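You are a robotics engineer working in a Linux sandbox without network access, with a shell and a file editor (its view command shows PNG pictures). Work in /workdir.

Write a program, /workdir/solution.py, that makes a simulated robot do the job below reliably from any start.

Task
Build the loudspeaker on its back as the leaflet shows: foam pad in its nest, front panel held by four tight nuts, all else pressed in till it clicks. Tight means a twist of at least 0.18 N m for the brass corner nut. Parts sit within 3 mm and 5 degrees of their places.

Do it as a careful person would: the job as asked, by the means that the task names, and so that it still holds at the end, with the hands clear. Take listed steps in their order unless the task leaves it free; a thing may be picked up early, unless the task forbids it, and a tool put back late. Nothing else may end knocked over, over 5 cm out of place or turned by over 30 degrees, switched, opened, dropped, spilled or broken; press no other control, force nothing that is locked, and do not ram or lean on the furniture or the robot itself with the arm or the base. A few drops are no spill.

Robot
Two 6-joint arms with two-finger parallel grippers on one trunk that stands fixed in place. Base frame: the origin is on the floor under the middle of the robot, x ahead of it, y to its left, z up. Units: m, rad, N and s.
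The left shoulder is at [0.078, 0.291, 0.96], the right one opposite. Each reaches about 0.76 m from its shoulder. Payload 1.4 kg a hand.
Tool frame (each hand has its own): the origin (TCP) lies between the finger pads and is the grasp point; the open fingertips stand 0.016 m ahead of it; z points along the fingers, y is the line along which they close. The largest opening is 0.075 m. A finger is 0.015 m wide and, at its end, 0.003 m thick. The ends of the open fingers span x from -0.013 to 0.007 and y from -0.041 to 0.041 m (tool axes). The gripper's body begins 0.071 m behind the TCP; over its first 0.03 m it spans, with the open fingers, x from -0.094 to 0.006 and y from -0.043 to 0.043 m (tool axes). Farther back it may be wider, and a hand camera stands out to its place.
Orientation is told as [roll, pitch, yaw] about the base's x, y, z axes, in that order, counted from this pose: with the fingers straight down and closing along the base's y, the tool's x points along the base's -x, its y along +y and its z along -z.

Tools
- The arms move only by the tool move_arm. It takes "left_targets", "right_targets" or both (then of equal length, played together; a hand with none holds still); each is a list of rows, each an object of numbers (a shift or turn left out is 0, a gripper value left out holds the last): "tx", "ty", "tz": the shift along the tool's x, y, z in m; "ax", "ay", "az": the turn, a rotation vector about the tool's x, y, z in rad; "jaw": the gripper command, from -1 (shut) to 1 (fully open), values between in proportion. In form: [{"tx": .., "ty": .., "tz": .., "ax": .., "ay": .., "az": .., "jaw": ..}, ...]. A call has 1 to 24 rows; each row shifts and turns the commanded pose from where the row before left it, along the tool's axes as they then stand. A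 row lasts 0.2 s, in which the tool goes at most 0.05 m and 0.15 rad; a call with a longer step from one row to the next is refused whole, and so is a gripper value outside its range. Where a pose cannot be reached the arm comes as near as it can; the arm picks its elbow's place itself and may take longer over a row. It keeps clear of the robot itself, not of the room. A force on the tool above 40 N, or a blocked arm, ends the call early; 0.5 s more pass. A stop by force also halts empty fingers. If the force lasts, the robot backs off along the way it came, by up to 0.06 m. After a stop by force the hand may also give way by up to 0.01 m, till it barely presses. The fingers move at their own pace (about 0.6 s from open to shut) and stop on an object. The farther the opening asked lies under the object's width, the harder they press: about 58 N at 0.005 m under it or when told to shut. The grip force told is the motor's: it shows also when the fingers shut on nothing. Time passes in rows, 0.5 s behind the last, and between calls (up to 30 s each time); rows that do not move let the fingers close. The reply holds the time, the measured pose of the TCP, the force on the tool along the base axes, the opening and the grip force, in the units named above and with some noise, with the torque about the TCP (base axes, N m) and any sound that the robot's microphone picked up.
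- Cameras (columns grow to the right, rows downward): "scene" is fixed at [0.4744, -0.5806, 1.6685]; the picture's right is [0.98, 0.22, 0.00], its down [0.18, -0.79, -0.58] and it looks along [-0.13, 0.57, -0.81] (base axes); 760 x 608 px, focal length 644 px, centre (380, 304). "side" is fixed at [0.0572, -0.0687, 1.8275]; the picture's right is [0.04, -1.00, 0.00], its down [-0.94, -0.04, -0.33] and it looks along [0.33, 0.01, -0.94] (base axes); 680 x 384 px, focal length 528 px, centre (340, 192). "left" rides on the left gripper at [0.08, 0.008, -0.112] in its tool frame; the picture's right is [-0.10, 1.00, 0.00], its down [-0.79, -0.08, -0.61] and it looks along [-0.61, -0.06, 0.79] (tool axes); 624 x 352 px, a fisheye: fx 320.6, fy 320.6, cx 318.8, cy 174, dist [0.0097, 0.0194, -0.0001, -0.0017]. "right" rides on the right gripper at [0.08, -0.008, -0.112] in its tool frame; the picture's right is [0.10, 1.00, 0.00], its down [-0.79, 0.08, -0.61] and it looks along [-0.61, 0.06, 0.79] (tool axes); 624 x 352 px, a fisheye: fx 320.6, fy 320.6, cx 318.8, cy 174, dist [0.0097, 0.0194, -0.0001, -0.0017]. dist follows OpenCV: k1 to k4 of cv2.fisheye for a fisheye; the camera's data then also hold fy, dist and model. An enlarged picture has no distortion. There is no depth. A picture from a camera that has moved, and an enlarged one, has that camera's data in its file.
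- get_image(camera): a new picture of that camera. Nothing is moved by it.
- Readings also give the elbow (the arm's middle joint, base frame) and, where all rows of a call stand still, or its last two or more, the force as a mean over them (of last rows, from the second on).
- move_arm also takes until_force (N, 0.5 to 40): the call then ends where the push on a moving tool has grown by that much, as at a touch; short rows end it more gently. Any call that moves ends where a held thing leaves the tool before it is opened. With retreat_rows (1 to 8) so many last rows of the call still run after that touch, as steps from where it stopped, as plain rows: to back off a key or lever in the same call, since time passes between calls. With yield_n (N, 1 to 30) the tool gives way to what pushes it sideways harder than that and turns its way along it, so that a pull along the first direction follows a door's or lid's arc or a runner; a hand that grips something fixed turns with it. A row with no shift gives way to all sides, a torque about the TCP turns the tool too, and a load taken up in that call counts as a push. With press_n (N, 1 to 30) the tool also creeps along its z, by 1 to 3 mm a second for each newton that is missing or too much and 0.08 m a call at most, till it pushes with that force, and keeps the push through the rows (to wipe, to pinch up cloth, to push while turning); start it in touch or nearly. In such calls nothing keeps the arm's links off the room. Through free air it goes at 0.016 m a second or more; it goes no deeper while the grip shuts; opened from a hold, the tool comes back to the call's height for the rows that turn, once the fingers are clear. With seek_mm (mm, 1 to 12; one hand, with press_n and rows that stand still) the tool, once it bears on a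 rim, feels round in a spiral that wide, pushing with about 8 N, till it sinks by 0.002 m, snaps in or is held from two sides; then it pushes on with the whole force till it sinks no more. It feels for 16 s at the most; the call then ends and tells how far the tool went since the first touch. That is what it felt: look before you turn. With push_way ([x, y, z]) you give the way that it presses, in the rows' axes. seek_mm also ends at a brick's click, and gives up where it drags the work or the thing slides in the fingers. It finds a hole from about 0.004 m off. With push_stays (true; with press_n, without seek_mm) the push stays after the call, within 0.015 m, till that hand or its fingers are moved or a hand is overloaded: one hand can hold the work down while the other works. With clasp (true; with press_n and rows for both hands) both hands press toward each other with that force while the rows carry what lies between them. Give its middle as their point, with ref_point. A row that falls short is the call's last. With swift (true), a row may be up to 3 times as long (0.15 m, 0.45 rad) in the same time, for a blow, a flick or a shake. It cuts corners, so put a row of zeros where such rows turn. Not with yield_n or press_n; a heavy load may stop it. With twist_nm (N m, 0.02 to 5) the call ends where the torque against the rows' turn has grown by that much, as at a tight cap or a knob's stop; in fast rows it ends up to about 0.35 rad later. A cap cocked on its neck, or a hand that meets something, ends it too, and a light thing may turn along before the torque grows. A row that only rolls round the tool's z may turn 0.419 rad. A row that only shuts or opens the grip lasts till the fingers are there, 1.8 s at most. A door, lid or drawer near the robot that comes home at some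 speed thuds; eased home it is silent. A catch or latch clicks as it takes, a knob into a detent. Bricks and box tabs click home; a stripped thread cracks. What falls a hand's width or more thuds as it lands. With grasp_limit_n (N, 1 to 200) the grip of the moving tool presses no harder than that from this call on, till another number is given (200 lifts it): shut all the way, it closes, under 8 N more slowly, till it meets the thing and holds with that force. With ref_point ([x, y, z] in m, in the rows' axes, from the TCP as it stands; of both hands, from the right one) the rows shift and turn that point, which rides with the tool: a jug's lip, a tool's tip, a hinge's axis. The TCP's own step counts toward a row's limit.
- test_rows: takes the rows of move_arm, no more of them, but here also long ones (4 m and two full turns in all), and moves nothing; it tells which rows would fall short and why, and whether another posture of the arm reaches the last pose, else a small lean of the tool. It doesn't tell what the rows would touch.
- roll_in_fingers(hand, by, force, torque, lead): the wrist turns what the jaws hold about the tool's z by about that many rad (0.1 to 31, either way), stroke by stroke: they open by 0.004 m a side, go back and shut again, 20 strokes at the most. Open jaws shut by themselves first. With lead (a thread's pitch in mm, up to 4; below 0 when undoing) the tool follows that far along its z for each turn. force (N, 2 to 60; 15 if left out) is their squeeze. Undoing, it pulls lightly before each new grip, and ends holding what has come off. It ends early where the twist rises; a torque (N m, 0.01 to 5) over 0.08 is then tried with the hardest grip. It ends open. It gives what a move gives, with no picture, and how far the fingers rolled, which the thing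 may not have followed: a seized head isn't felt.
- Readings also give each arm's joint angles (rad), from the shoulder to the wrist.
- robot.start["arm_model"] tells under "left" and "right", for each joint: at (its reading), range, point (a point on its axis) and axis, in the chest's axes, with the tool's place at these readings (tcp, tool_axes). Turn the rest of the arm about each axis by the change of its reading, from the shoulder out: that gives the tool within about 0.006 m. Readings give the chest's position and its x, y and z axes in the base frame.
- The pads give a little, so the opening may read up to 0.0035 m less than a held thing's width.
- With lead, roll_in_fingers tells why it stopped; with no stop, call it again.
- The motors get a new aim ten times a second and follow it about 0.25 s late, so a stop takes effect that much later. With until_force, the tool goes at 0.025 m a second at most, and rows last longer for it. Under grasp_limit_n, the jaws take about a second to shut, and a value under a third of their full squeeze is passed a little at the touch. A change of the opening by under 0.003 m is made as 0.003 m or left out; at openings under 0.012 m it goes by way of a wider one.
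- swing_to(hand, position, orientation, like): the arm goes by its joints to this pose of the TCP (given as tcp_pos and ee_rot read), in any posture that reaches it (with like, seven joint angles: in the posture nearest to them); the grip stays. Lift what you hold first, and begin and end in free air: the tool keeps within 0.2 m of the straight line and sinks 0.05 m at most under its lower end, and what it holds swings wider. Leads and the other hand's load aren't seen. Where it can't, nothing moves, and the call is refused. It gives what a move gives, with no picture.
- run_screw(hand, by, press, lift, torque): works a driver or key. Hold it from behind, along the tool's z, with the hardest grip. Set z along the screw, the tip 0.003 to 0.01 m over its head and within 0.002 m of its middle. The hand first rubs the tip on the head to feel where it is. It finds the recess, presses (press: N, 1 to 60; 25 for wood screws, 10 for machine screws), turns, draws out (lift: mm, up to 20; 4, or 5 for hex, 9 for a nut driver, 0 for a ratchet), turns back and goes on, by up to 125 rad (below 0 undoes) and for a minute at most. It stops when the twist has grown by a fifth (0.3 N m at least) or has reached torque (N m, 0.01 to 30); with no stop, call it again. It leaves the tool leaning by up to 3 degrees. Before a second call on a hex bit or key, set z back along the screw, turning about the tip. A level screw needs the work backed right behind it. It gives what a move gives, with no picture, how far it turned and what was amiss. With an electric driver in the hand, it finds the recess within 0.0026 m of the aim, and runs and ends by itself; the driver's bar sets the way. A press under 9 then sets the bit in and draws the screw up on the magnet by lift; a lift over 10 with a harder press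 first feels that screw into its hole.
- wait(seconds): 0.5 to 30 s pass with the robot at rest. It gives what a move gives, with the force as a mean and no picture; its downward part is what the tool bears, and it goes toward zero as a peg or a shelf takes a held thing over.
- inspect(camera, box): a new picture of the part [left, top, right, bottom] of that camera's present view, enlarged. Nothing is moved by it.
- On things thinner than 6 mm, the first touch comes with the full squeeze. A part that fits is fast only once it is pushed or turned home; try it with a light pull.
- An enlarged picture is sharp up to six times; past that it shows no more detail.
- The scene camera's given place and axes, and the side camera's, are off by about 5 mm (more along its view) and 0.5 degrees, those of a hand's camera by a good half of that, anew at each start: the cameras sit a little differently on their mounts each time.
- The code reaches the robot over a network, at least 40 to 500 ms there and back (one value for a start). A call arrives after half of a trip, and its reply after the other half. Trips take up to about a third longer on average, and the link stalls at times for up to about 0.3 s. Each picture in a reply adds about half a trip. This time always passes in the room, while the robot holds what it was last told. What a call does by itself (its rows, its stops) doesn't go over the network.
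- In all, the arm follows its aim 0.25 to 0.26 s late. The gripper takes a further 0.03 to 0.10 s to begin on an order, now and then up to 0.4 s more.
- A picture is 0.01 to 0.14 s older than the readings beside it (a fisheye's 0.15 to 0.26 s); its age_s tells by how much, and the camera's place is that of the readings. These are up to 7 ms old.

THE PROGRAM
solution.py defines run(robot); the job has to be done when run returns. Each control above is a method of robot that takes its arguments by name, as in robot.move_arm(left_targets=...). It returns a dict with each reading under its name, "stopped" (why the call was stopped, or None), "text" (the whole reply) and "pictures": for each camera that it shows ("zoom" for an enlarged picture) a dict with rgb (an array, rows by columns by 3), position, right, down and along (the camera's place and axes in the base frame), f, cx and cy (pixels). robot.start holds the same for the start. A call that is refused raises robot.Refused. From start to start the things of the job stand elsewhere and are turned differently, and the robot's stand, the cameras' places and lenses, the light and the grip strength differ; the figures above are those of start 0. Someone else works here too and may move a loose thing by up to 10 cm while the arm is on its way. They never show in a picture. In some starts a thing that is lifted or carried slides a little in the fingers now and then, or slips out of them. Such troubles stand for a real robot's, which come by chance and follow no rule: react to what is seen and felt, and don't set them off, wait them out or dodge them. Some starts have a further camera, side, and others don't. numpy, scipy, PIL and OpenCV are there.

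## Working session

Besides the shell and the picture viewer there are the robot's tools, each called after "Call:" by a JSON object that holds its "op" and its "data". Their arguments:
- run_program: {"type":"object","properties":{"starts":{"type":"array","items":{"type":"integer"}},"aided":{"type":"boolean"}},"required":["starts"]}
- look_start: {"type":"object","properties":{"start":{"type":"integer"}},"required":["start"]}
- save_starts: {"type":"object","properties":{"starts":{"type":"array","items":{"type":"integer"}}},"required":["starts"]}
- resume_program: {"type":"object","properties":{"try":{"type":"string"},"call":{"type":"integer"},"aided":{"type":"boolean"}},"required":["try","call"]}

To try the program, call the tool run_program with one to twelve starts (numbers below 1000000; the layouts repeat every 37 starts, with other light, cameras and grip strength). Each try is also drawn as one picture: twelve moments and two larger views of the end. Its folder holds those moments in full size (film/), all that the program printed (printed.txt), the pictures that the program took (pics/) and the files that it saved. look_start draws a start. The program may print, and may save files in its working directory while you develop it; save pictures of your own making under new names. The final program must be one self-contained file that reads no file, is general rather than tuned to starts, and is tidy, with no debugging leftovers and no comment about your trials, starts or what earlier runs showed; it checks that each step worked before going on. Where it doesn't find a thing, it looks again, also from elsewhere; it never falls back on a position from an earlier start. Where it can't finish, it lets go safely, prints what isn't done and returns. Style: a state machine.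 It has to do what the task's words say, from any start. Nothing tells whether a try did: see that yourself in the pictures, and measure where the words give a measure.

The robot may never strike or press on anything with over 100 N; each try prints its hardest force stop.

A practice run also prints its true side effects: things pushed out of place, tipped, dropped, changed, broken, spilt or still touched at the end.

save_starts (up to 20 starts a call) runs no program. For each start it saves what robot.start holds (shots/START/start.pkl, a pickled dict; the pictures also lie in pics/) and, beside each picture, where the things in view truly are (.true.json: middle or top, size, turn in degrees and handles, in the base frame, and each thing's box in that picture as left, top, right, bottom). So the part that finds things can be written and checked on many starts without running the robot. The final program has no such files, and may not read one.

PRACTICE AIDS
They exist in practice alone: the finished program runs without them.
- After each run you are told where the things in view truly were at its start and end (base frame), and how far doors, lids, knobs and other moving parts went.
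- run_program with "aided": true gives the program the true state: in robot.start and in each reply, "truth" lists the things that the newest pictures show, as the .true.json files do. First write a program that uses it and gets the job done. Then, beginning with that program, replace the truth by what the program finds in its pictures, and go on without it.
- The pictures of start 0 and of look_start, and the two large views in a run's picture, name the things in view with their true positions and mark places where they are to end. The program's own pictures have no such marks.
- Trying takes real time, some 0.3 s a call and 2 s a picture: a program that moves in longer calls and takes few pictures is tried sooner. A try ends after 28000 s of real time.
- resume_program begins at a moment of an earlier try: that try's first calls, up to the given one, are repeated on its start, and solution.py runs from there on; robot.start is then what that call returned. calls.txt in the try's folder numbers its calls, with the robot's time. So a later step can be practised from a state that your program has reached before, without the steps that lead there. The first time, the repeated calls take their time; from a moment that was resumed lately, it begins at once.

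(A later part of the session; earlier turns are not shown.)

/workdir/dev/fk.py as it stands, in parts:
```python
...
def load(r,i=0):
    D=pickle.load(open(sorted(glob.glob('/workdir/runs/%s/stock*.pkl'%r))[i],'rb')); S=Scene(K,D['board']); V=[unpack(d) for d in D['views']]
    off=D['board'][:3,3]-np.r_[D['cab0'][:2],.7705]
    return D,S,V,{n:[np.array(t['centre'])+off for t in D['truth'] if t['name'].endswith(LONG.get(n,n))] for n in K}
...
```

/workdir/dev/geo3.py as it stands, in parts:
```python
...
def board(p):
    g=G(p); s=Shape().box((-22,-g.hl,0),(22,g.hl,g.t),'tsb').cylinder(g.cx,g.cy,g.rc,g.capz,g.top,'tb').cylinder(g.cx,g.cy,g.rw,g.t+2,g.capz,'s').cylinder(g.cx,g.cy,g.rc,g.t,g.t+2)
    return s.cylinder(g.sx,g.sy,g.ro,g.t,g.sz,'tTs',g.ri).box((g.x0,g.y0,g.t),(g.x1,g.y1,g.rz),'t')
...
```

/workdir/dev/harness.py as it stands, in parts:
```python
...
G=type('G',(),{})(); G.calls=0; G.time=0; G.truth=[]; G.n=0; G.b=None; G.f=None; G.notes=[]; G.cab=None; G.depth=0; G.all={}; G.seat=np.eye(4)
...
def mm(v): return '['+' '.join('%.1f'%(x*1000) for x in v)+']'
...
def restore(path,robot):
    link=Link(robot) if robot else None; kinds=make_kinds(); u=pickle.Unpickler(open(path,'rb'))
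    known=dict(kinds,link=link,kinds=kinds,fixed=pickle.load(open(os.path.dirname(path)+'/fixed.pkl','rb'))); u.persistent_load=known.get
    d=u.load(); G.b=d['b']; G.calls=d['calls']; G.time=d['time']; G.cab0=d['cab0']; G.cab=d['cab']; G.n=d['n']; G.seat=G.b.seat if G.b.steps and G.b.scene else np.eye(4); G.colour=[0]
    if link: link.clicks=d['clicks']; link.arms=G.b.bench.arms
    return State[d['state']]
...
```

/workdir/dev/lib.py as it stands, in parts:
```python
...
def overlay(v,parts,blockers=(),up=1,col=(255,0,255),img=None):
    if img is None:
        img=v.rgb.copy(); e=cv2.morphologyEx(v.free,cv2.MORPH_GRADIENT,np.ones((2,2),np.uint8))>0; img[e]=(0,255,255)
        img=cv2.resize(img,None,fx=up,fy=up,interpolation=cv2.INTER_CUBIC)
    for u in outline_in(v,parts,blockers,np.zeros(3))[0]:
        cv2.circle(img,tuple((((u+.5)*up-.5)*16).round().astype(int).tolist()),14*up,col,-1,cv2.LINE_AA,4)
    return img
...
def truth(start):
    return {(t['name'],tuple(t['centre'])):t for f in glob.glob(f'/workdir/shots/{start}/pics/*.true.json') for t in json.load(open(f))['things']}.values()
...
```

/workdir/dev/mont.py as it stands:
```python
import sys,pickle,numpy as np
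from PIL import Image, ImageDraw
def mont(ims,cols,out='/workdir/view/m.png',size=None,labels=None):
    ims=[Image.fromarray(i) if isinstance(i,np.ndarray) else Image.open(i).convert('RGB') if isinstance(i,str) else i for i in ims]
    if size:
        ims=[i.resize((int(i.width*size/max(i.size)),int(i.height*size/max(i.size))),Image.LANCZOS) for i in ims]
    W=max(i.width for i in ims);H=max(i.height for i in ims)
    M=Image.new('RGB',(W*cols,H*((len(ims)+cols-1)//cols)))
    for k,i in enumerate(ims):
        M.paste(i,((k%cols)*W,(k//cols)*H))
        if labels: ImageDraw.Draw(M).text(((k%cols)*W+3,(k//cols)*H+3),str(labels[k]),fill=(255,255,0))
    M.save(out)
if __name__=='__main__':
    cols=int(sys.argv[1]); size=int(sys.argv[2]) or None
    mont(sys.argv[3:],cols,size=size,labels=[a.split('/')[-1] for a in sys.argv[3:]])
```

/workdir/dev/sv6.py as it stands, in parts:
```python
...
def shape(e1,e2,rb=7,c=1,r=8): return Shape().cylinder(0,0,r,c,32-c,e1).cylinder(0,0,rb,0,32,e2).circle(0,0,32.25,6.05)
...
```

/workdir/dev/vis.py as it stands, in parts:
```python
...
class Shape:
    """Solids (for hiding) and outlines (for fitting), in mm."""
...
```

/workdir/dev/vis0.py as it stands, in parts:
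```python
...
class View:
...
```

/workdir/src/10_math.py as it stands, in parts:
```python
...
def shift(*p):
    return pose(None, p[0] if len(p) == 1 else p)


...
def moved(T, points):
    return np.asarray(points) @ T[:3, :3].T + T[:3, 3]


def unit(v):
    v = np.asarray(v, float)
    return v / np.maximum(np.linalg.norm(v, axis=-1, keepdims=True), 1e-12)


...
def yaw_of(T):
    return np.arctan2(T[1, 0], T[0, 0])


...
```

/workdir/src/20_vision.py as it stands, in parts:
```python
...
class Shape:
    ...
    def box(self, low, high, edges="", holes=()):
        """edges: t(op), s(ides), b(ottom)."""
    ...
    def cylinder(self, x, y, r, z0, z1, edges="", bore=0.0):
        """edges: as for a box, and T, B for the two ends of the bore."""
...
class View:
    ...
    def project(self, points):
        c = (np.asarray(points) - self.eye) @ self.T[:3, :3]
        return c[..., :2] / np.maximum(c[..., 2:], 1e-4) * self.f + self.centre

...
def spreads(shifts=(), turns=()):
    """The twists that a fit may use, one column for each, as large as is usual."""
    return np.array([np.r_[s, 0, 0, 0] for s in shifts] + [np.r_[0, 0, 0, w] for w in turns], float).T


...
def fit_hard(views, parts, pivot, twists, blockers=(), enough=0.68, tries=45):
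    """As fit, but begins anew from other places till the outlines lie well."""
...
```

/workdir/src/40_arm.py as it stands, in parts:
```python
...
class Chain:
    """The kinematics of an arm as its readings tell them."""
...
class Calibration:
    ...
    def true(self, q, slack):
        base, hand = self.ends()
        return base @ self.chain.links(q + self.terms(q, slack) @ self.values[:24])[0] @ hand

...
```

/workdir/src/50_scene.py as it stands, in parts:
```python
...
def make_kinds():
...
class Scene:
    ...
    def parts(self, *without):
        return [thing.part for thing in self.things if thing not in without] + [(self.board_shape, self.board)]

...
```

```bash
cd /workdir && ls shots/4/pics shots/15/pics runs/043_start4/film | head -40; python3 - <<'E'
import cv2,numpy as np,json
a=cv2.imread('shots/4/pics/000_scene.png'); b=cv2.imread('shots/15/pics/000_scene.png')
print(a.shape,b.shape)
h=min(a.shape[0],b.shape[0]); 
cv2.imwrite('view/m.png',np.hstack([cv2.resize(x,(760,int(760*x.shape[0]/x.shape[1])))[:428] for x in (a,b)]))
for s in (4,15):
    for t in json.load(open(f'shots/{s}/pics/000_scene.true.json')):
        print(s,t['name'],t.get('centre'),t.get('yaw'),t.get('tilt'))
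E
```

```text
runs/043_start4/film:
00_0s.png
01_16s.png
02_28s.png
03_47s.png
04_67s.png
05_116s.png
06_130s.png
07_158s.png
08_193s.png
09_240s.png
10_274s.png
11_313s.png

shots/15/pics:
000_left.json
000_left.png
000_left.true.json
000_right.json
000_right.png
000_right.true.json
000_scene.json
000_scene.png
000_scene.true.json
000_side.json
000_side.png
000_side.true.json

shots/4/pics:
000_left.json
000_left.png
000_left.true.json
000_right.json
000_right.png
000_right.true.json
000_scene.json
000_scene.png
000_scene.true.json
000_side.json
000_side.png
(608, 760, 3) (608, 760, 3)Traceback (most recent call last):
  File "<stdin>", line 8, in <module>
TypeError: string indices must be integers, not 'str'
```

View /workdir/view/m.png

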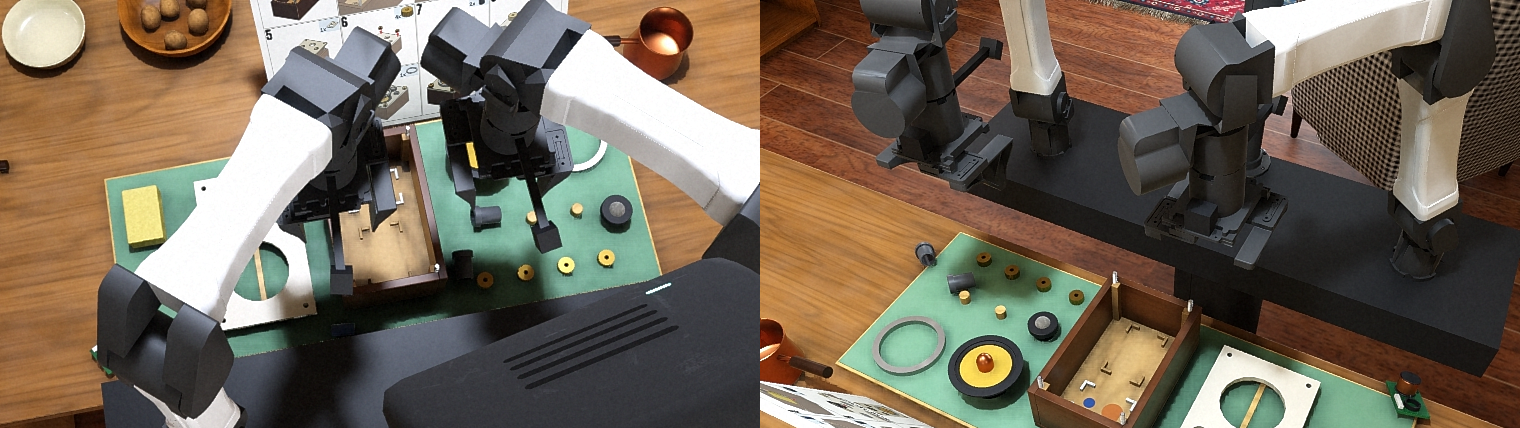

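```bash
cd /workdir/dev && cat lib.py && cat > t10.py <<'E'
from lib import *
ims=[]
sh=Shape().box((-50,-460,845),(170,460,885),"tsb")
for y in(-300,300): sh.cylinder(60,y,40,885,950,"tsb")
for s in map(int,sys.argv[1:]):
    st=pickle.load(open(f'/workdir/shots/{s}/start.pkl','rb')); v=View(st['pictures']['scene'])
    print(s,v.eye.round(2),st['chest position'],Chain(st,'left').points[:2].round(3).tolist(),Chain(st,'right').points[:2].round(3).tolist())
    ims.append(overlay(v,[(sh,np.eye(4))])[...,::-1])
cv2.imwrite('/workdir/view/m.png',np.hstack(ims[:2]))
E
python3 t10.py 15 3 0 1 2 4 5 6 7 8 9 10 11 12 13 14 16 17 18 19
```

```text
import glob,pickle,time,json,sys
sys.path.insert(0,'/workdir/dev')
for _f in sorted(glob.glob('/workdir/src/[0-8]*.py')):
    exec(compile(open(_f).read(),_f,'exec'))
np.set_printoptions(linewidth=200,suppress=True,precision=2)
from mont import mont
def overlay(v,parts,blockers=(),up=1,col=(255,0,255),img=None):
    if img is None:
        img=v.rgb.copy(); e=cv2.morphologyEx(v.free,cv2.MORPH_GRADIENT,np.ones((2,2),np.uint8))>0; img[e]=(0,255,255)
        img=cv2.resize(img,None,fx=up,fy=up,interpolation=cv2.INTER_CUBIC)
    for u in outline_in(v,parts,blockers,np.zeros(3))[0]:
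        cv2.circle(img,tuple((((u+.5)*up-.5)*16).round().astype(int).tolist()),14*up,col,-1,cv2.LINE_AA,4)
    return img
def dumpv(v): return dict(rgb=v.rgb,f=v.f,centre=v.centre,T=v.T,free=v.free)
def loadv(d):
    v=View.__new__(View); v.__dict__.update(d); v.blurred={}; return v
def truth(start):
    return {(t['name'],tuple(t['centre'])):t for f in glob.glob(f'/workdir/shots/{start}/pics/*.true.json') for t in json.load(open(f))['things']}.values()
def radial(arm,p,lean,dh=0,bank=0):
    d=np.asarray(p)-arm.chain.base
    return pose(leaning(np.arctan2(d[1],d[0])+dh*DEG,lean*DEG,bank*DEG),p)
15 [0.85 0.27 1.6 ] [-0.0001, -0.0, 0.9599] [[0.06, 0.3, 0.919], [0.08, 0.3, 0.96]] [[0.06, -0.3, 0.919], [0.08, -0.3, 0.96]]
3 [0.06 0.06 1.87] [0.0001, -0.0002, 0.96] [[0.06, 0.3, 0.919], [0.08, 0.3, 0.96]] [[0.06, -0.3, 0.919], [0.08, -0.3, 0.96]]
0 [ 0.47 -0.58  1.67] [-0.0001, 0.0001, 0.9597] [[0.06, 0.3, 0.919], [0.08, 0.3, 0.96]] [[0.06, -0.3, 0.919], [0.08, -0.3, 0.96]]
1 [-0.11  0.19  2.14] [0.0, 0.0001, 0.96] [[0.06, 0.3, 0.919], [0.08, 0.3, 0.96]] [[0.06, -0.3, 0.919], [0.08, -0.3, 0.96]]
2 [0.6  0.08 1.84] [0.0001, 0.0, 0.96] [[0.06, 0.3, 0.919], [0.08, 0.3, 0.96]] [[0.06, -0.3, 0.919], [0.08, -0.3, 0.96]]
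4 [-0.02  0.11  1.88] [-0.0, 0.0001, 0.9598] [[0.06, 0.3, 0.919], [0.08, 0.3, 0.96]] [[0.06, -0.3, 0.919], [0.08, -0.3, 0.96]]
5 [ 0.12 -0.47  1.68] [-0.0, -0.0001, 0.96] [[0.06, 0.3, 0.919], [0.08, 0.3, 0.96]] [[0.06, -0.3, 0.919], [0.08, -0.3, 0.96]]
6 [ 0.75 -0.33  2.13] [0.0, -0.0, 0.96] [[0.06, 0.3, 0.919], [0.08, 0.3, 0.96]] [[0.06, -0.3, 0.919], [0.08, -0.3, 0.96]]
7 [ 0.69 -0.03  1.82] [0.0002, -0.0001, 0.9601] [[0.06, 0.3, 0.919], [0.08, 0.3, 0.96]] [[0.06, -0.3, 0.919], [0.08, -0.3, 0.96]]
8 [0.55 0.2  1.83] [0.0, 0.0001, 0.9602] [[0.06, 0.3, 0.919], [0.08, 0.3, 0.96]] [[0.06, -0.3, 0.919], [0.08, -0.3, 0.96]]
9 [0.02 0.76 1.45] [0.0001, -0.0001, 0.9601] [[0.06, 0.3, 0.919], [0.08, 0.3, 0.96]] [[0.06, -0.3, 0.919], [0.08, -0.3, 0.96]]
10 [ 0.49 -0.2   2.21] [-0.0001, 0.0, 0.96] [[0.06, 0.3, 0.919], [0.08, 0.3, 0.96]] [[0.06, -0.3, 0.919], [0.08, -0.3, 0.96]]
11 [1.15 0.18 1.51] [-0.0001, 0.0001, 0.96] [[0.06, 0.3, 0.919], [0.08, 0.3, 0.96]] [[0.06, -0.3, 0.919], [0.08, -0.3, 0.96]]
12 [ 1.01 -0.17  1.64] [0.0002, 0.0001, 0.9599] [[0.06, 0.3, 0.919], [0.08, 0.3, 0.96]] [[0.06, -0.3, 0.919], [0.08, -0.3, 0.96]]
13 [ 0.64 -0.07  1.83] [-0.0001, 0.0002, 0.96] [[0.06, 0.3, 0.919], [0.08, 0.3, 0.96]] [[0.06, -0.3, 0.919], [0.08, -0.3, 0.96]]
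14 [ 0.8  -0.51  1.5 ] [-0.0001, 0.0, 0.9601] [[0.06, 0.3, 0.919], [0.08, 0.3, 0.96]] [[0.06, -0.3, 0.919], [0.08, -0.3, 0.96]]
16 [0.64 0.1  1.83] [-0.0, 0.0, 0.9598] [[0.06, 0.3, 0.919], [0.08, 0.3, 0.96]] [[0.06, -0.3, 0.919], [0.08, -0.3, 0.96]]
17 [ 0.83 -0.93  1.72] [0.0001, 0.0002, 0.9599] [[0.06, 0.3, 0.919], [0.08, 0.3, 0.96]] [[0.06, -0.3, 0.919], [0.08, -0.3, 0.96]]
18 [ 0.95 -0.11  1.65] [-0.0, -0.0001, 0.9599] [[0.06, 0.3, 0.919], [0.08, 0.3, 0.96]] [[0.06, -0.3, 0.919], [0.08, -0.3, 0.96]]
19 [ 0.1  -0.01  1.87] [-0.0, -0.0001, 0.9599] [[0.06, 0.3, 0.919], [0.08, 0.3, 0.96]] [[0.06, -0.3, 0.919], [0.08, -0.3, 0.96]]
```

View /workdir/view/m.png

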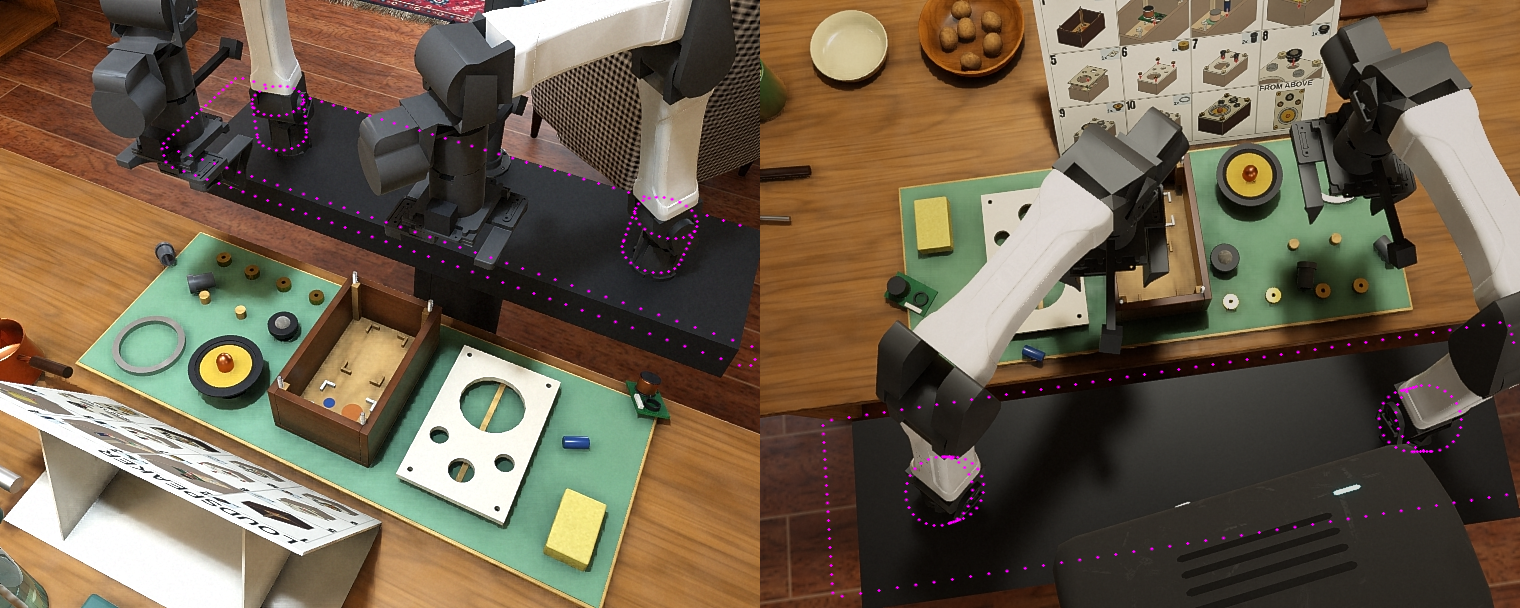

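```bash
cd /workdir/dev && export OMP_NUM_THREADS=1 OPENBLAS_NUM_THREADS=1 && cat > t11.py <<'E'
from lib import *
K=make_kinds()
xs=np.arange(.12,.19,.001); zs=np.arange(.80,.92,.001); ys=np.arange(.39,.46,.001)
A=np.zeros((len(xs),len(zs))); B=np.zeros((len(ys),len(zs)))
for s in range(20):
    st=pickle.load(open(f'/workdir/shots/{s}/start.pkl','rb'))
    c=[t for t in truth(s) if 'cabinet' in t['name']][0]['centre']; W=shift(c[0],c[1],.7705); S=Scene(K,W)
    for nm in('scene','side'):
        if nm not in st['pictures']: continue
        v=View(st['pictures'][nm])
        f=fit_hard([v],S.parts(),W[:3,3],spreads(np.eye(3)*.01,np.eye(3)*.006))
        if f.score<.4: continue
        v.T=inv(f.move)@v.T
        g=np.log(cv2.GaussianBlur(v.rgb.astype(np.float32),(0,0),.7)+10)
        def strength(P,d):
            u=v.project(P); t=v.project(P+1e-3*d)-u; n=unit(t[...,::-1]*[1,-1])
            sh=u.shape[:-1]; a,b=(cv2.remap(g,*np.moveaxis((u+k*n).reshape(-1,sh[-1],2).astype(np.float32),-1,0),cv2.INTER_LINEAR,borderMode=cv2.BORDER_REPLICATE) for k in(1,-1))
            return np.minimum(np.linalg.norm(a-b,axis=-1),.25).reshape(sh).mean(-1)
        P=np.stack(np.meshgrid(xs,zs,np.linspace(-.38,.38,40),indexing='ij'),-1)[...,[0,2,1]]
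        A+=strength(P,Y)
        for sg in(1,-1):
            P=np.stack(np.meshgrid(ys*sg,zs,np.linspace(0,.14,15),indexing='ij'),-1)[...,[2,0,1]]
            B+=strength(P,X)
for M,u in((A,xs),(B,ys)):
    m=M.copy()
    for _ in range(3):
        i,j=np.unravel_index(m.argmax(),m.shape); print('%.3f %.3f %.2f'%(u[i],zs[j],m[i,j])); m[max(i-12,0):i+12,max(j-20,0):j+20]=0
    print()
E
python3 t11.py
```

```text
0.165 0.859 7.05
0.167 0.800 5.97
0.180 0.811 5.10

0.432 0.857 12.40
0.441 0.836 8.88
0.427 0.877 8.05
```

```bash
cd /workdir/dev && export OMP_NUM_THREADS=1 OPENBLAS_NUM_THREADS=1 && cat > t10.py <<'E'
from lib import *
K=make_kinds(); ims=[]
sh=Shape().box((-110,-430,800),(165,430,860),"tsb")
for y in(-300,300): sh.cylinder(60,y,42,860,930,"tsb")
for s,c0 in ((15,(.1,.33,.87)),(11,(.1,.33,.87)),(14,(.1,-.33,.87)),(9,(.1,.33,.87)),(18,(.1,-.33,.87)),(5,(.1,-.33,.87))):
    st=pickle.load(open(f'/workdir/shots/{s}/start.pkl','rb')); v=View(st['pictures']['scene'])
    c=[t for t in truth(s) if 'cabinet' in t['name']][0]['centre']; W=shift(c[0],c[1],.7705); S=Scene(K,W)
    f=fit_hard([v],S.parts(),W[:3,3],spreads(np.eye(3)*.01,np.eye(3)*.006)); v.T=inv(f.move)@v.T; print(s,f.score)
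    v.rgb=(255*(v.rgb/255)**.5).astype(np.uint8)
    u=v.project(np.array([c0]))[0].astype(int); u=np.clip(u,110,np.array(v.free.shape[::-1])-110)
    ims.append(overlay(v,[(sh,np.eye(4))],up=2)[2*u[1]-220:2*u[1]+220,2*u[0]-220:2*u[0]+220,::-1])
cv2.imwrite('/workdir/view/m.png',np.vstack([np.hstack(ims[:3]),np.hstack(ims[3:])]))
E
python3 t10.py
```

```text
15 0.8390953668410907
11 0.8315204242217004
14 0.8159580897866396
9 0.8030338382678218
18 0.7880229285007816
5 0.43170309356353637
```

View /workdir/view/m.png

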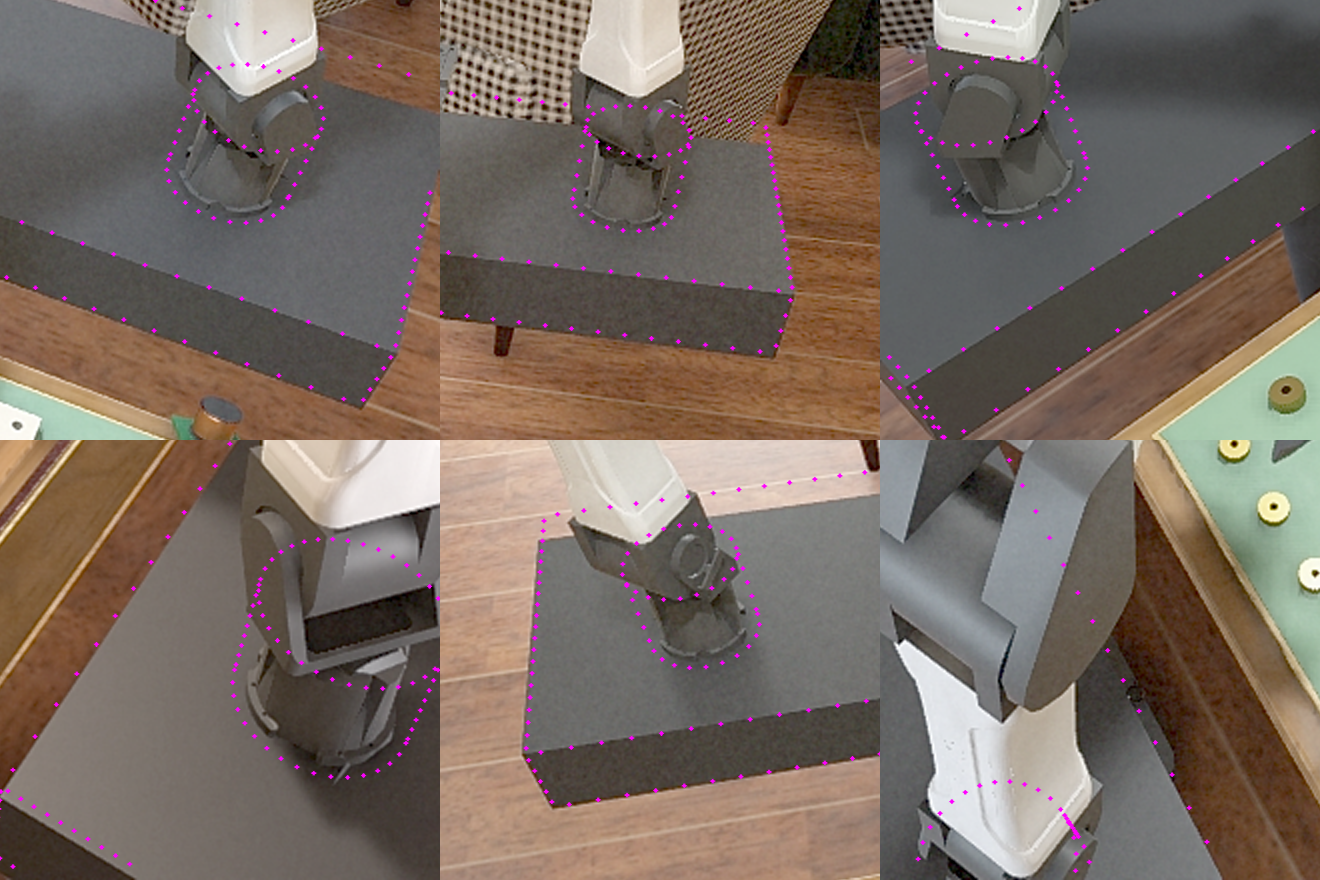

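```bash
cd /workdir/dev && export OMP_NUM_THREADS=1 OPENBLAS_NUM_THREADS=1 && cat > t12.py <<'E'
from harness import *
for d in sorted(glob.glob('../runs/04[13]_*')):
    cks=sorted(glob.glob(d+'/ck*.pkl'))
    if len(cks)<2: continue
    try: restore(cks[1],None)
    except Exception as e: print(d,e); continue
    b=G.b; S=b.scene
    M=S.board@inv(shift(G.cab0[0],G.cab0[1],.7705))
    out=[]
    for arm in b.bench.arms:
        sh=arm.chain.shoulder; out.append(arm.calibration.values[24:27]-(moved(M,sh)-sh))
    p=np.array([.165,0,.86])
    print(d[8:],'true',mm(moved(M,p)-p),'old err',mm(S.trunk[1][:3,3]-(moved(M,p)-p)),'shoulders err',*map(mm,out),'mean',mm(np.mean(out,0)))
E
python3 t12.py
```

```text
041_start0 true [12.7 2.6 -10.8] old err [17.9 0.3 -2.9] shoulders err [2.8 3.7 1.0] [6.9 -1.6 -1.6] mean [4.9 1.0 -0.3]
041_start1 true [-10.1 -1.3 28.3] old err [16.3 0.9 -5.8] shoulders err [16.6 4.5 -6.0] [0.4 0.6 -1.2] mean [8.5 2.6 -3.6]
041_start10 true [14.8 -0.3 2.4] old err [1.1 0.1 -4.7] shoulders err [-4.5 0.6 -5.2] [-12.0 -0.6 -0.2] mean [-8.3 0.0 -2.7]
041_start11 true [11.9 3.0 8.3] old err [10.2 -1.7 -5.0] shoulders err [1.9 -0.8 -2.0] [0.2 -1.4 -2.6] mean [1.1 -1.1 -2.3]
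041_start14 true [-1.4 -16.0 -3.7] old err [12.9 -0.6 -3.4] shoulders err [5.6 0.9 -3.4] [-1.9 -3.0 0.6] mean [1.9 -1.0 -1.4]
041_start16 true [6.4 -1.2 1.5] old err [18.8 -6.1 -2.7] shoulders err [2.3 -2.0 -1.2] [4.1 -4.3 1.0] mean [3.2 -3.1 -0.1]
041_start19 true [-4.2 3.0 -0.6] old err [16.5 8.9 -3.2] shoulders err [15.1 12.2 -3.1] [-9.5 2.1 0.9] mean [2.8 7.2 -1.1]
041_start3 true [-0.4 1.0 -0.7] old err [15.9 -0.2 -2.1] shoulders err [7.8 -5.2 -0.9] [-3.2 0.0 -0.2] mean [2.3 -2.6 -0.6]
041_start5 true [4.1 -11.1 -6.3] old err [23.3 -10.2 -4.5] shoulders err [2.7 -5.3 1.1] [10.9 -7.3 -2.6] mean [6.8 -6.3 -0.8]
041_start7 true [-7.2 1.2 11.9] old err [13.1 -0.7 -4.8] shoulders err [23.7 0.5 -5.2] [-16.5 0.0 1.1] mean [3.6 0.3 -2.0]
043_start12 true [2.5 0.1 1.6] old err [17.0 0.2 -3.4] shoulders err [7.9 -1.3 -5.0] [9.4 0.7 1.3] mean [8.6 -0.3 -1.8]
043_start13 true [19.1 -6.1 3.1] old err [19.0 0.4 -4.6] shoulders err [15.2 1.5 -2.0] [5.1 -0.7 -5.2] mean [10.2 0.4 -3.6]
043_start15 true [-7.6 7.6 1.4] old err [22.5 3.2 -4.2] shoulders err [19.7 -0.0 -2.5] [-4.7 -0.0 -0.7] mean [7.5 -0.0 -1.6]
043_start17 true [-4.9 -9.1 -0.1] old err [20.1 2.1 -6.8] shoulders err [-0.0 -1.4 -4.3] [15.8 1.3 -5.7] mean [7.9 -0.0 -5.0]
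043_start18 true [-8.0 -0.4 6.0] old err [-0.2 5.6 -4.3] shoulders err [-17.7 1.9 -0.4] [-1.5 2.4 -2.6] mean [-9.6 2.2 -1.5]
043_start4 true [3.9 3.5 3.2] old err [20.2 -0.3 -1.9] shoulders err [2.3 -2.1 -0.0] [7.2 -1.4 -1.4] mean [4.8 -1.7 -0.7]
043_start6 true [-10.2 3.7 0.2] old err [15.0 0.2 -4.6] shoulders err [0.2 1.6 -5.2] [5.4 -0.9 -0.8] mean [2.8 0.4 -3.0]
043_start7 true [-7.2 1.2 11.9] old err [13.0 1.1 -5.0] shoulders err [24.2 0.8 -4.9] [-15.1 -0.7 0.1] mean [4.6 0.1 -2.4]
043_start8 true [11.7 2.0 0.4] old err [15.1 0.9 -2.7] shoulders err [7.4 0.5 -3.1] [-2.9 -1.9 1.0] mean [2.3 -0.7 -1.1]
043_start9 true [4.4 -4.9 0.1] old err [15.6 0.7 -4.3] shoulders err [7.2 2.6 -2.5] [-3.1 -1.9 -2.8] mean [2.0 0.4 -2.6]
```

```bash
cd /workdir/dev && export OMP_NUM_THREADS=1 OPENBLAS_NUM_THREADS=1 && cat > t12.py <<'E'
from harness import *
sh=Shape().box((-100,-430,800),(165,430,860),"tsb")
for d in sorted(glob.glob('../runs/04[13]_*')):
    cks=sorted(glob.glob(d+'/ck*.pkl'))
    if len(cks)<2: continue
    try: restore(cks[1],None)
    except Exception as e: print(d,e); continue
    b=G.b; S=b.scene
    M=S.board@inv(shift(G.cab0[0],G.cab0[1],.7705))
    print(d[8:],'yaw est %.2f true %.2f'%(np.degrees(yaw_of(S.board)),G.cab['yaw']),*[mm(a.calibration.values[24:29])+mm(moved(M,a.chain.shoulder)-a.chain.shoulder) for a in b.bench.arms])
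E
python3 t12.py; sed -n 1,310p ../src/20_vision.py
```

```text
041_start0 yaw est -0.62 true -90.00 [18.8 7.2 -9.7 3.9 -14.6][16.0 3.5 -10.8] [16.4 1.9 -12.4 -7.5 -12.4][9.4 3.5 -10.8]
041_start1 yaw est -0.52 true -90.00 [9.2 4.0 22.3 2.8 -7.3][-7.4 -0.5 28.3] [-12.4 0.2 27.2 -7.8 -8.8][-12.9 -0.5 28.3]
041_start10 yaw est 0.29 true -90.00 [8.7 -0.2 -2.8 4.7 -7.0][13.3 -0.8 2.4] [4.3 -1.3 2.2 -3.5 -12.5][16.3 -0.7 2.4]
041_start11 yaw est -0.35 true -90.00 [15.7 2.7 6.2 5.7 -5.7][13.8 3.5 8.3] [10.3 2.1 5.7 -7.9 -13.3][10.1 3.5 8.3]
041_start14 yaw est 0.46 true -90.00 [1.8 -15.8 -7.1 5.2 -9.9][-3.8 -16.7 -3.7] [-0.9 -19.7 -3.1 -3.0 -13.0][1.0 -16.7 -3.7]
041_start16 yaw est -0.39 true -90.00 [10.8 -2.6 0.2 1.3 -10.0][8.4 -0.6 1.5] [8.5 -4.9 2.5 -8.6 -22.4][4.4 -0.6 1.5]
041_start19 yaw est 0.11 true -90.00 [10.3 15.1 -3.7 5.5 -12.5][-4.8 2.9 -0.6] [-13.2 4.9 0.3 -1.6 -16.0][-3.7 2.9 -0.6]
041_start3 yaw est -0.50 true -90.00 [10.1 -3.5 -1.7 3.3 -16.9][2.2 1.7 -0.7] [-6.2 1.7 -0.9 0.0 -11.2][-3.1 1.7 -0.7]
041_start5 yaw est 0.50 true -90.00 [4.2 -17.1 -5.3 5.4 -18.8][1.5 -11.8 -6.3] [17.7 -19.1 -8.9 -11.9 -15.5][6.8 -11.8 -6.3]
041_start7 yaw est -0.49 true -90.00 [19.0 2.5 6.7 5.1 -5.6][-4.7 2.0 11.9] [-26.3 2.0 13.1 -8.7 -14.2][-9.8 2.0 11.9]
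043_start12 yaw est 0.14 true -90.00 [9.7 -1.5 -3.3 3.7 -11.0][1.8 -0.1 1.6] [12.7 0.5 3.0 -2.3 -6.5][3.3 -0.1 1.6]
043_start13 yaw est -0.25 true -90.00 [35.7 -4.2 1.1 0.7 -11.4][20.5 -5.7 3.1] [22.9 -6.4 -2.1 -1.4 -7.1][17.8 -5.7 3.1]
043_start15 yaw est -0.47 true -90.00 [14.5 8.3 -1.0 7.7 -22.2][-5.2 8.3 1.4] [-14.8 8.3 0.8 -2.5 -9.1][-10.1 8.3 1.4]
043_start17 yaw est 0.27 true -90.00 [-6.3 -10.9 -4.4 5.5 -10.4][-6.3 -9.5 -0.1] [12.3 -8.1 -5.9 -0.2 -15.1][-3.5 -9.5 -0.1]
043_start18 yaw est -0.20 true -90.00 [-24.7 1.8 5.6 10.4 -9.5][-7.0 -0.1 6.0] [-10.5 2.3 3.4 -3.8 -10.0][-9.1 -0.1 6.0]
043_start4 yaw est 0.30 true -90.00 [4.6 0.9 3.2 2.1 -11.3][2.3 3.0 3.2] [12.6 1.6 1.7 1.8 -20.8][5.4 3.0 3.2]
043_start6 yaw est -0.31 true -90.00 [-8.3 5.8 -5.0 1.6 -17.9][-8.6 4.2 0.2] [-6.4 3.3 -0.6 -3.0 -7.5][-11.8 4.2 0.2]
043_start7 yaw est -0.49 true -90.00 [19.6 2.8 7.0 7.0 -5.4][-4.7 2.0 11.9] [-24.9 1.3 12.1 -6.4 -12.0][-9.8 2.0 11.9]
043_start8 yaw est 0.17 true -90.00 [18.3 2.2 -2.7 4.1 -16.4][10.9 1.8 0.4] [9.7 -0.1 1.4 -0.2 -10.4][12.6 1.8 0.4]
043_start9 yaw est 0.15 true -90.00 [10.8 -2.5 -2.4 2.6 -15.3][3.6 -5.1 0.1] [2.1 -7.0 -2.6 -1.4 -13.0][5.2 -5.1 0.1]


# ---------------------------------------------------------------- shapes and pictures

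class Shape:
    """A thing as solids (which hide and collide) and outlines (which are fitted). Sizes go in as mm."""

    def __init__(self):
        self.solids, self.lines, self.circles, self.barrels = [], [], [], []

    def line(self, a, b):
        self.lines.append((np.array(a) * MM, np.array(b) * MM))
        return self

    def rect(self, low, high, z):
        corners = [(low[0], low[1], z), (high[0], low[1], z), (high[0], high[1], z), (low[0], high[1], z)]
        for i in range(4):
            self.line(corners[i - 1], corners[i])
        return self

    def circle(self, x, y, z, r):
        self.circles.append((np.array([x, y, z]) * MM, r * MM))
        return self

    def box(self, low, high, edges="", holes=()):
        """edges: t(op), s(ides), b(ottom)."""
        low, high = np.minimum(low, high), np.maximum(low, high)
        self.solids.append(("box", low * MM, high * MM, np.reshape(holes, (-1, 3)) * MM))
        for key, z in (("t", high[2]), ("b", low[2])):
            if key in edges:
                self.rect(low, high, z)
        if "s" in edges:
            for x in (low[0], high[0]):
                for y in (low[1], high[1]):
                    self.line((x, y, low[2]), (x, y, high[2]))
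        return self

    def cylinder(self, x, y, r, z0, z1, edges="", bore=0.0):
        """edges: as for a box, and T, B for the two ends of the bore."""
        holes = np.reshape([(x, y, bore)] if bore else [], (-1, 3))
        self.solids.append(("cylinder", np.array([x, y, z0]) * MM, np.array([r, r, z1]) * MM, holes * MM))
        for key, z, radius in (("t", z1, r), ("b", z0, r), ("T", z1, bore), ("B", z0, bore)):
            if key in edges:
                self.circle(x, y, z, radius)
        if "s" in edges:
            self.barrels.append((np.array([x, y]) * MM, r * MM, z0 * MM, z1 * MM))
        return self

    def hulls(self):
        """The corners of each solid, with its holes."""
        for kind, a, b, holes in self.solids:
            if kind == "box":
                yield np.array([(x, y, z) for z in (a[2], b[2]) for x in (a[0], b[0]) for y in (a[1], b[1])]), holes
            else:
                yield np.vstack([np.r_[a[:2], z] + b[0] * around(20) for z in (a[2], b[2])]), holes

    def corners(self):
        return np.vstack([corners for corners, _ in self.hulls()])

    @cached_property
    def ball(self):
        """The middle and radius of a ball that holds all solids."""
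        corners = self.corners()
        middle = (corners.min(0) + corners.max(0)) / 2
        return middle, np.linalg.norm(corners - middle, axis=1).max() + 2 * MM

    def outline(self, eye, pitch):
        """Points and tangents along all outlines as seen from the eye, `pitch` rad apart."""
        lines = list(self.lines)
        for centre, r, z0, z1 in self.barrels:
            d = eye[:2] - centre
            if np.linalg.norm(d) > r:
                for a in np.arctan2(d[1], d[0]) + np.array([1, -1]) * np.arccos(r / np.linalg.norm(d)):
                    p = centre + r * np.array([np.cos(a), np.sin(a)])
                    lines.append((np.r_[p, z0], np.r_[p, z1]))
        points, tangents = [np.zeros((0, 3))], [np.zeros((0, 3))]
        for a, b in lines:
            n = int(np.clip(np.linalg.norm(b - a) / (pitch * max(np.linalg.norm((a + b) / 2 - eye), 0.08)), 1, 40))
            points.append(a + np.outer((np.arange(n) + 0.5) / n, b - a))
            tangents.append(np.tile(unit(b - a), (n, 1)))
        for centre, r in self.circles:
            ring = around(int(np.clip(2 * np.pi * r / (pitch * np.linalg.norm(centre - eye)), 12, 80)))
            points.append(centre + r * ring)
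            tangents.append(np.cross(Z, ring))
        return np.vstack(points), np.vstack(tangents)

    def hides(self, eye, points, grow):
        d = points - eye
        d = np.where(np.abs(d) < 1e-9, 1e-9, d)
        hidden = np.zeros(len(points), bool)
        for kind, a, b, holes in self.solids:
            t0, t1 = (a - grow - eye) / d, (b + grow - eye) / d
            near, far = np.minimum(t0, t1), np.maximum(t0, t1)
            if kind == "box":
                near, far = near.max(1), far.min(1)
            else:
                o, flat = eye[:2] - a[:2], (d[:, :2] ** 2).sum(1)
                mid = -d[:, :2] @ o
                half = np.sqrt(np.maximum(mid * mid - flat * (o @ o - (b[0] + grow) ** 2), 0))
                near, far = np.maximum(near[:, 2], (mid - half) / flat), np.minimum(far[:, 2], (mid + half) / flat)
            near, far = np.maximum(near, 0), np.minimum(far, 1)
            hit = near < far
            for x, y, r in holes:
                hit &= np.maximum(*[np.linalg.norm(eye[:2] + t[:, None] * d[:, :2] - (x, y), axis=1)
                                    for t in (near, far)]) > r - grow
            hidden |= hit
        return hidden


class View:
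    """A pinhole picture with its camera's pose; `free` marks the pixels that the hands do not cover."""

    def __init__(self, picture):
        self.rgb = np.asarray(picture["rgb"])
        self.f, self.centre = picture["f"], np.array([picture["cx"], picture["cy"]]) - 0.5
        u, _, vt = np.linalg.svd(np.array([picture["right"], picture["down"], picture["along"]]).T)
        self.T = pose(u @ vt, picture["position"])
        self.free = np.ones(self.rgb.shape[:2], np.uint8)
        self.blurred = {}

    @property
    def eye(self):
        return self.T[:3, 3]

    def project(self, points):
        c = (np.asarray(points) - self.eye) @ self.T[:3, :3]
        return c[..., :2] / np.maximum(c[..., 2:], 1e-4) * self.f + self.centre

    def shows(self, points, rim=4):
        pixels = self.project(points)
        inside = (pixels > rim).all(-1) & (pixels < np.array(self.free.shape[::-1]) - rim - 1).all(-1)
        inside &= (points - self.eye) @ self.T[:3, 2] > 0.02
        inside[inside] = self.free[tuple(pixels[inside].round().astype(int).T[::-1])] > 0
        return inside

    def cover(self, hulls):
        for hull in hulls:
            if ((hull - self.eye) @ self.T[:3, 2] > 0.005).all():
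                corners = np.clip(self.project(hull), -9000, 9000).round().astype(np.int32)
                cv2.fillConvexPoly(self.free, cv2.convexHull(corners), 0)

    def cut(self, middle, radius, pitch=0.0):
        """The part of the view round a point, with pixels no finer than `pitch` m there."""
        size = np.array(self.free.shape[::-1])
        pixels = self.project(middle + radius * np.vstack([around(8), Z / 2, -Z / 2]))
        low = np.clip(pixels.min(0) - 8, 0, size - 16).astype(int)
        high = np.clip(pixels.max(0) + 8, low + 16, size).astype(int)
        part, window = copy(self), np.s_[low[1]:high[1], low[0]:high[0]]
        part.rgb, part.free, part.centre, part.blurred = self.rgb[window], self.free[window], self.centre - low, {}
        scale = np.linalg.norm(middle - self.eye) / max(self.f * pitch, 1e-9)
        if scale < 1:
            part.rgb = cv2.resize(part.rgb, None, fx=scale, fy=scale, interpolation=cv2.INTER_AREA)
            part.free = cv2.resize(part.free, None, fx=scale, fy=scale, interpolation=cv2.INTER_NEAREST)
            part.f, part.centre = self.f * scale, (part.centre + 0.5) * scale - 0.5
        return part

    def level(self, k):
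        if k not in self.blurred:
            self.blurred[k] = cv2.GaussianBlur(self.rgb.astype(np.float32), (0, 0), 0.8 * k)
        return self.blurred[k]


def sampled(image, pixels, mode=cv2.INTER_LINEAR):
    return cv2.remap(image, pixels.astype(np.float32), None, mode, borderMode=cv2.BORDER_REPLICATE)


def clear_of(eye, points, parts, blockers):
    """Which of the points can be seen from the eye, given the parts they lie on and other things round about."""
    seen = np.ones(len(points), bool)
    for things, grow in ((parts, -0.25 * MM), (blockers, 1.5 * MM)):
        for shape, T in [part for part in things if part[0].solids]:
            rays, centre = unit(points - eye), moved(T, shape.ball[0]) - eye
            index = np.flatnonzero(seen & (centre @ centre - (rays @ centre) ** 2 < shape.ball[1] ** 2))
            if len(index):
                back = inv(T)
                seen[index] = ~shape.hides(moved(back, eye), moved(back, points[index]), grow)
    return seen


def unhidden(view, points, parts, blockers):
    seen = view.shows(points)
    seen[seen] = clear_of(view.eye, points[seen], parts, blockers)
    return seen


def outlines(view, parts, spacing):
    """Points and tangents along the parts' outlines, so many pixels apart."""
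    found = [shape.outline(moved(inv(T), view.eye), spacing / min(view.f, 700)) for shape, T in parts]
    return (np.vstack([moved(T, points) for (points, _), (_, T) in zip(found, parts)]),
            np.vstack([tangents @ T[:3, :3].T for (_, tangents), (_, T) in zip(found, parts)]))


def outline_in(view, parts, blockers, pivot, spacing=7):
    """Visible outline points: their pixels, tangents and normals, and how a twist about the pivot shifts them."""
    points, tangents = outlines(view, parts, spacing)
    seen = unhidden(view, points, parts, blockers)
    points, tangents = points[seen], tangents[seen]
    pixels, c = view.project(points), (points - view.eye) @ view.T[:3, :3]
    along = unit(view.project(points + 1e-4 * tangents) - pixels)
    across = along[:, ::-1] * [-1, 1]
    slope = (np.c_[across, -(across * c[:, :2]).sum(1) / c[:, 2]] * view.f / c[:, 2:]) @ view.T[:3, :3].T
    return pixels, along, across, np.c_[slope, np.cross(points - pivot, slope)], points


def edges_across(view, pixels, along, across, k, reach):
    """Strength (0 to 1) and place of the picture's edges across each outline point, in steps of k pixels."""
    line = pixels[:, None] + (np.arange(-reach - 1, reach + 2) * k)[None, :, None] * across[:, None]
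    taps = [sampled(view.level(k), line + a * k * along[:, None]) for a in (-2, 0, 2)]
    colour = sum(taps) / 3
    step = np.linalg.norm(colour[:, 2:] - colour[:, :-2], axis=2)
    drift = np.linalg.norm(taps[2] - taps[0], axis=2)[:, 1:-1] / 2
    light = gaussian_filter1d(np.linalg.norm(colour, axis=2), 3, axis=1)[:, 1:-1]
    contrast = np.maximum(step - drift, 0) / (light + 60)
    left, mid, right = step[:, :-2], step[:, 1:-1], step[:, 2:]
    peak = np.pad((mid >= left) & (mid > right), ((0, 0), (1, 1)))
    between = np.pad(np.clip((left - right) / np.minimum(2 * (left - 2 * mid + right), -1e-6), -0.5, 0.5), ((0, 0), (1, 1)))
    peak &= (contrast > 0.02) & (sampled(view.free, line[:, 1:-1], cv2.INTER_NEAREST) > 0)
    return peak * contrast ** 2 / (contrast ** 2 + 0.07 ** 2), between + np.arange(-reach, reach + 1)


EDGE_TRUST = 0.15


def settle(J, strength, place, x, spent, widths):
    """Least squares on the linearised outline, each point drawn to the edges near it; x counts in spreads."""
    for width in widths:
        miss = place - (J @ x)[:, None]
        pull = strength * np.exp(-0.5 * (miss / width) ** 2)
        total = pull.sum(1)
        weight = total / (total + 0.15) * EDGE_TRUST / width ** 2
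        mean = (pull * miss).sum(1) / np.maximum(total, 1e-9)
        x = x + np.linalg.solve(J.T @ (J * weight[:, None]) + np.eye(len(x)), J.T @ (weight * mean) - x - spent)
    hits = (strength * np.exp(-0.5 * ((place - (J @ x)[:, None]) / 1.2) ** 2)).max(1)
    return x, hits, weight


def promising(J, strength, reach):
    """A few different twists that lay much of the outline on edges, by random search."""
    soft = gaussian_filter1d(maximum_filter1d(strength, 3, axis=1), 1.2, axis=1)
    soft[:, [0, -1]] = 0
    tries = RNG.normal(size=(2000, J.shape[1])) * RNG.uniform(0.4, 1.3, (2000, 1))
    for scatter in (0.25, 0.1, 0):
        worth = soft[np.arange(len(J)), np.clip((tries @ J.T + reach + 0.5).astype(int), 0, 2 * reach)].sum(1)
        tries = tries[np.argsort(0.5 * (tries ** 2).sum(1) - EDGE_TRUST * worth)[:40]]
        if scatter:
            tries = np.vstack([tries] + [tries + RNG.normal(size=tries.shape) * scatter for _ in range(25)])
    starts = [np.zeros(J.shape[1])]
    for x in tries:
        if len(starts) < 7 and all(np.abs(J @ (x - other)).mean() > 1.5 for other in starts):
            starts.append(x)
    return starts


def spreads(shifts=(), turns=()):
    """The twists that a fit may use, one column for each, as large as is usual."""
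    return np.array([np.r_[s, 0, 0, 0] for s in shifts] + [np.r_[0, 0, 0, w] for w in turns], float).T


def weakest(normals, hits):
    """The share of hits among the outline's points that face the way in which the fewest have met an edge."""
    floor = 0.02 * len(hits) * np.eye(2)
    return np.linalg.eigvals(np.linalg.solve(normals.T @ normals + floor, normals.T * hits @ normals + floor * hits.mean())).real.min()


Fit = namedtuple("Fit", "move score weakest count information")


def fit(views, parts, pivot, twists, blockers=(), search=True):
    """Moves the parts together about the pivot, till their outlines lie on the edges in the pictures."""
    move, spent, spans = np.eye(4), np.zeros(twists.shape[1]), None
    for turn_no in range(6):
        now, centre = [(shape, move @ T) for shape, T in parts], moved(move, pivot)
        seen = [outline_in(view, now, blockers, centre) for view in views]
        if sum(len(o[0]) for o in seen) < 10:
            return Fit(np.eye(4), 0.0, 0.0, 0, np.zeros((6, 6)))
        if spans is None:
            spans = [2.5 * np.percentile(np.linalg.norm(o[3] @ twists, axis=1), 75) if search and len(o[0]) else 6
                     for o in seen]
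        steps = [int(np.clip(np.ceil(span / 24), 1, 6)) for span in spans]
        reach = int(np.clip(max(span / k for span, k in zip(spans, steps)) * 1.3 + 3, 7, 40))
        found = [edges_across(view, *o[:3], k, reach) + (o[3] / k,) for view, o, k in zip(views, seen, steps) if len(o[0])]
        strength, place, slopes = (np.vstack(column) for column in zip(*found))
        J = slopes @ twists
        starts = promising(J, strength, reach) if search and turn_no == 0 else [0 * spent]
        widths = (3, 2.5, 2, 1.5, 1.2, 1, 1) if turn_no < 2 else (1.5, 1.2, 1, 1, 0.8, 0.8)
        x, hits, weight = max((settle(J, strength, place, x, spent, widths) for x in starts),
                              key=lambda s: 2 * EDGE_TRUST * s[1].sum() - 0.5 * ((s[0] + spent) ** 2).sum())
        spent, twist = spent + x, twists @ x
        move = pose(turn(twist[3:]), centre + twist[:3]) @ shift(-centre) @ move
        if turn_no and max(steps) == 1 and np.abs(J @ x).max() < 0.5:
            break
        spans = [min(span / 2.5, 8 * k) for span, k in zip(spans, steps)]
    each = zip(seen, np.split(hits, np.cumsum([len(o[0]) for o in seen])))
    balanced = sum(weakest(o[2], some) * len(some) for o, some in each if len(some)) / len(hits)
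    return Fit(move, float(hits.mean()), balanced, len(hits), slopes.T @ (slopes * weight[:, None]))


def fit_hard(views, parts, pivot, twists, blockers=(), enough=0.68, tries=45):
    """As fit, but begins anew from other places till the outlines lie well."""
    best = fit(views, parts, pivot, twists, blockers)
    for attempt in range(tries):
        if best.score > enough:
            break
        twist = twists @ RNG.normal(size=twists.shape[1])
        start = pose(turn(twist[3:]), pivot + twist[:3]) @ shift(-pivot) if attempt % 3 else best.move
        found = fit(views, [(shape, start @ T) for shape, T in parts], pivot, twists, blockers)
        if found.score > best.score and found.count > best.count / 2:
            best = found._replace(move=found.move @ start)
    return best
```

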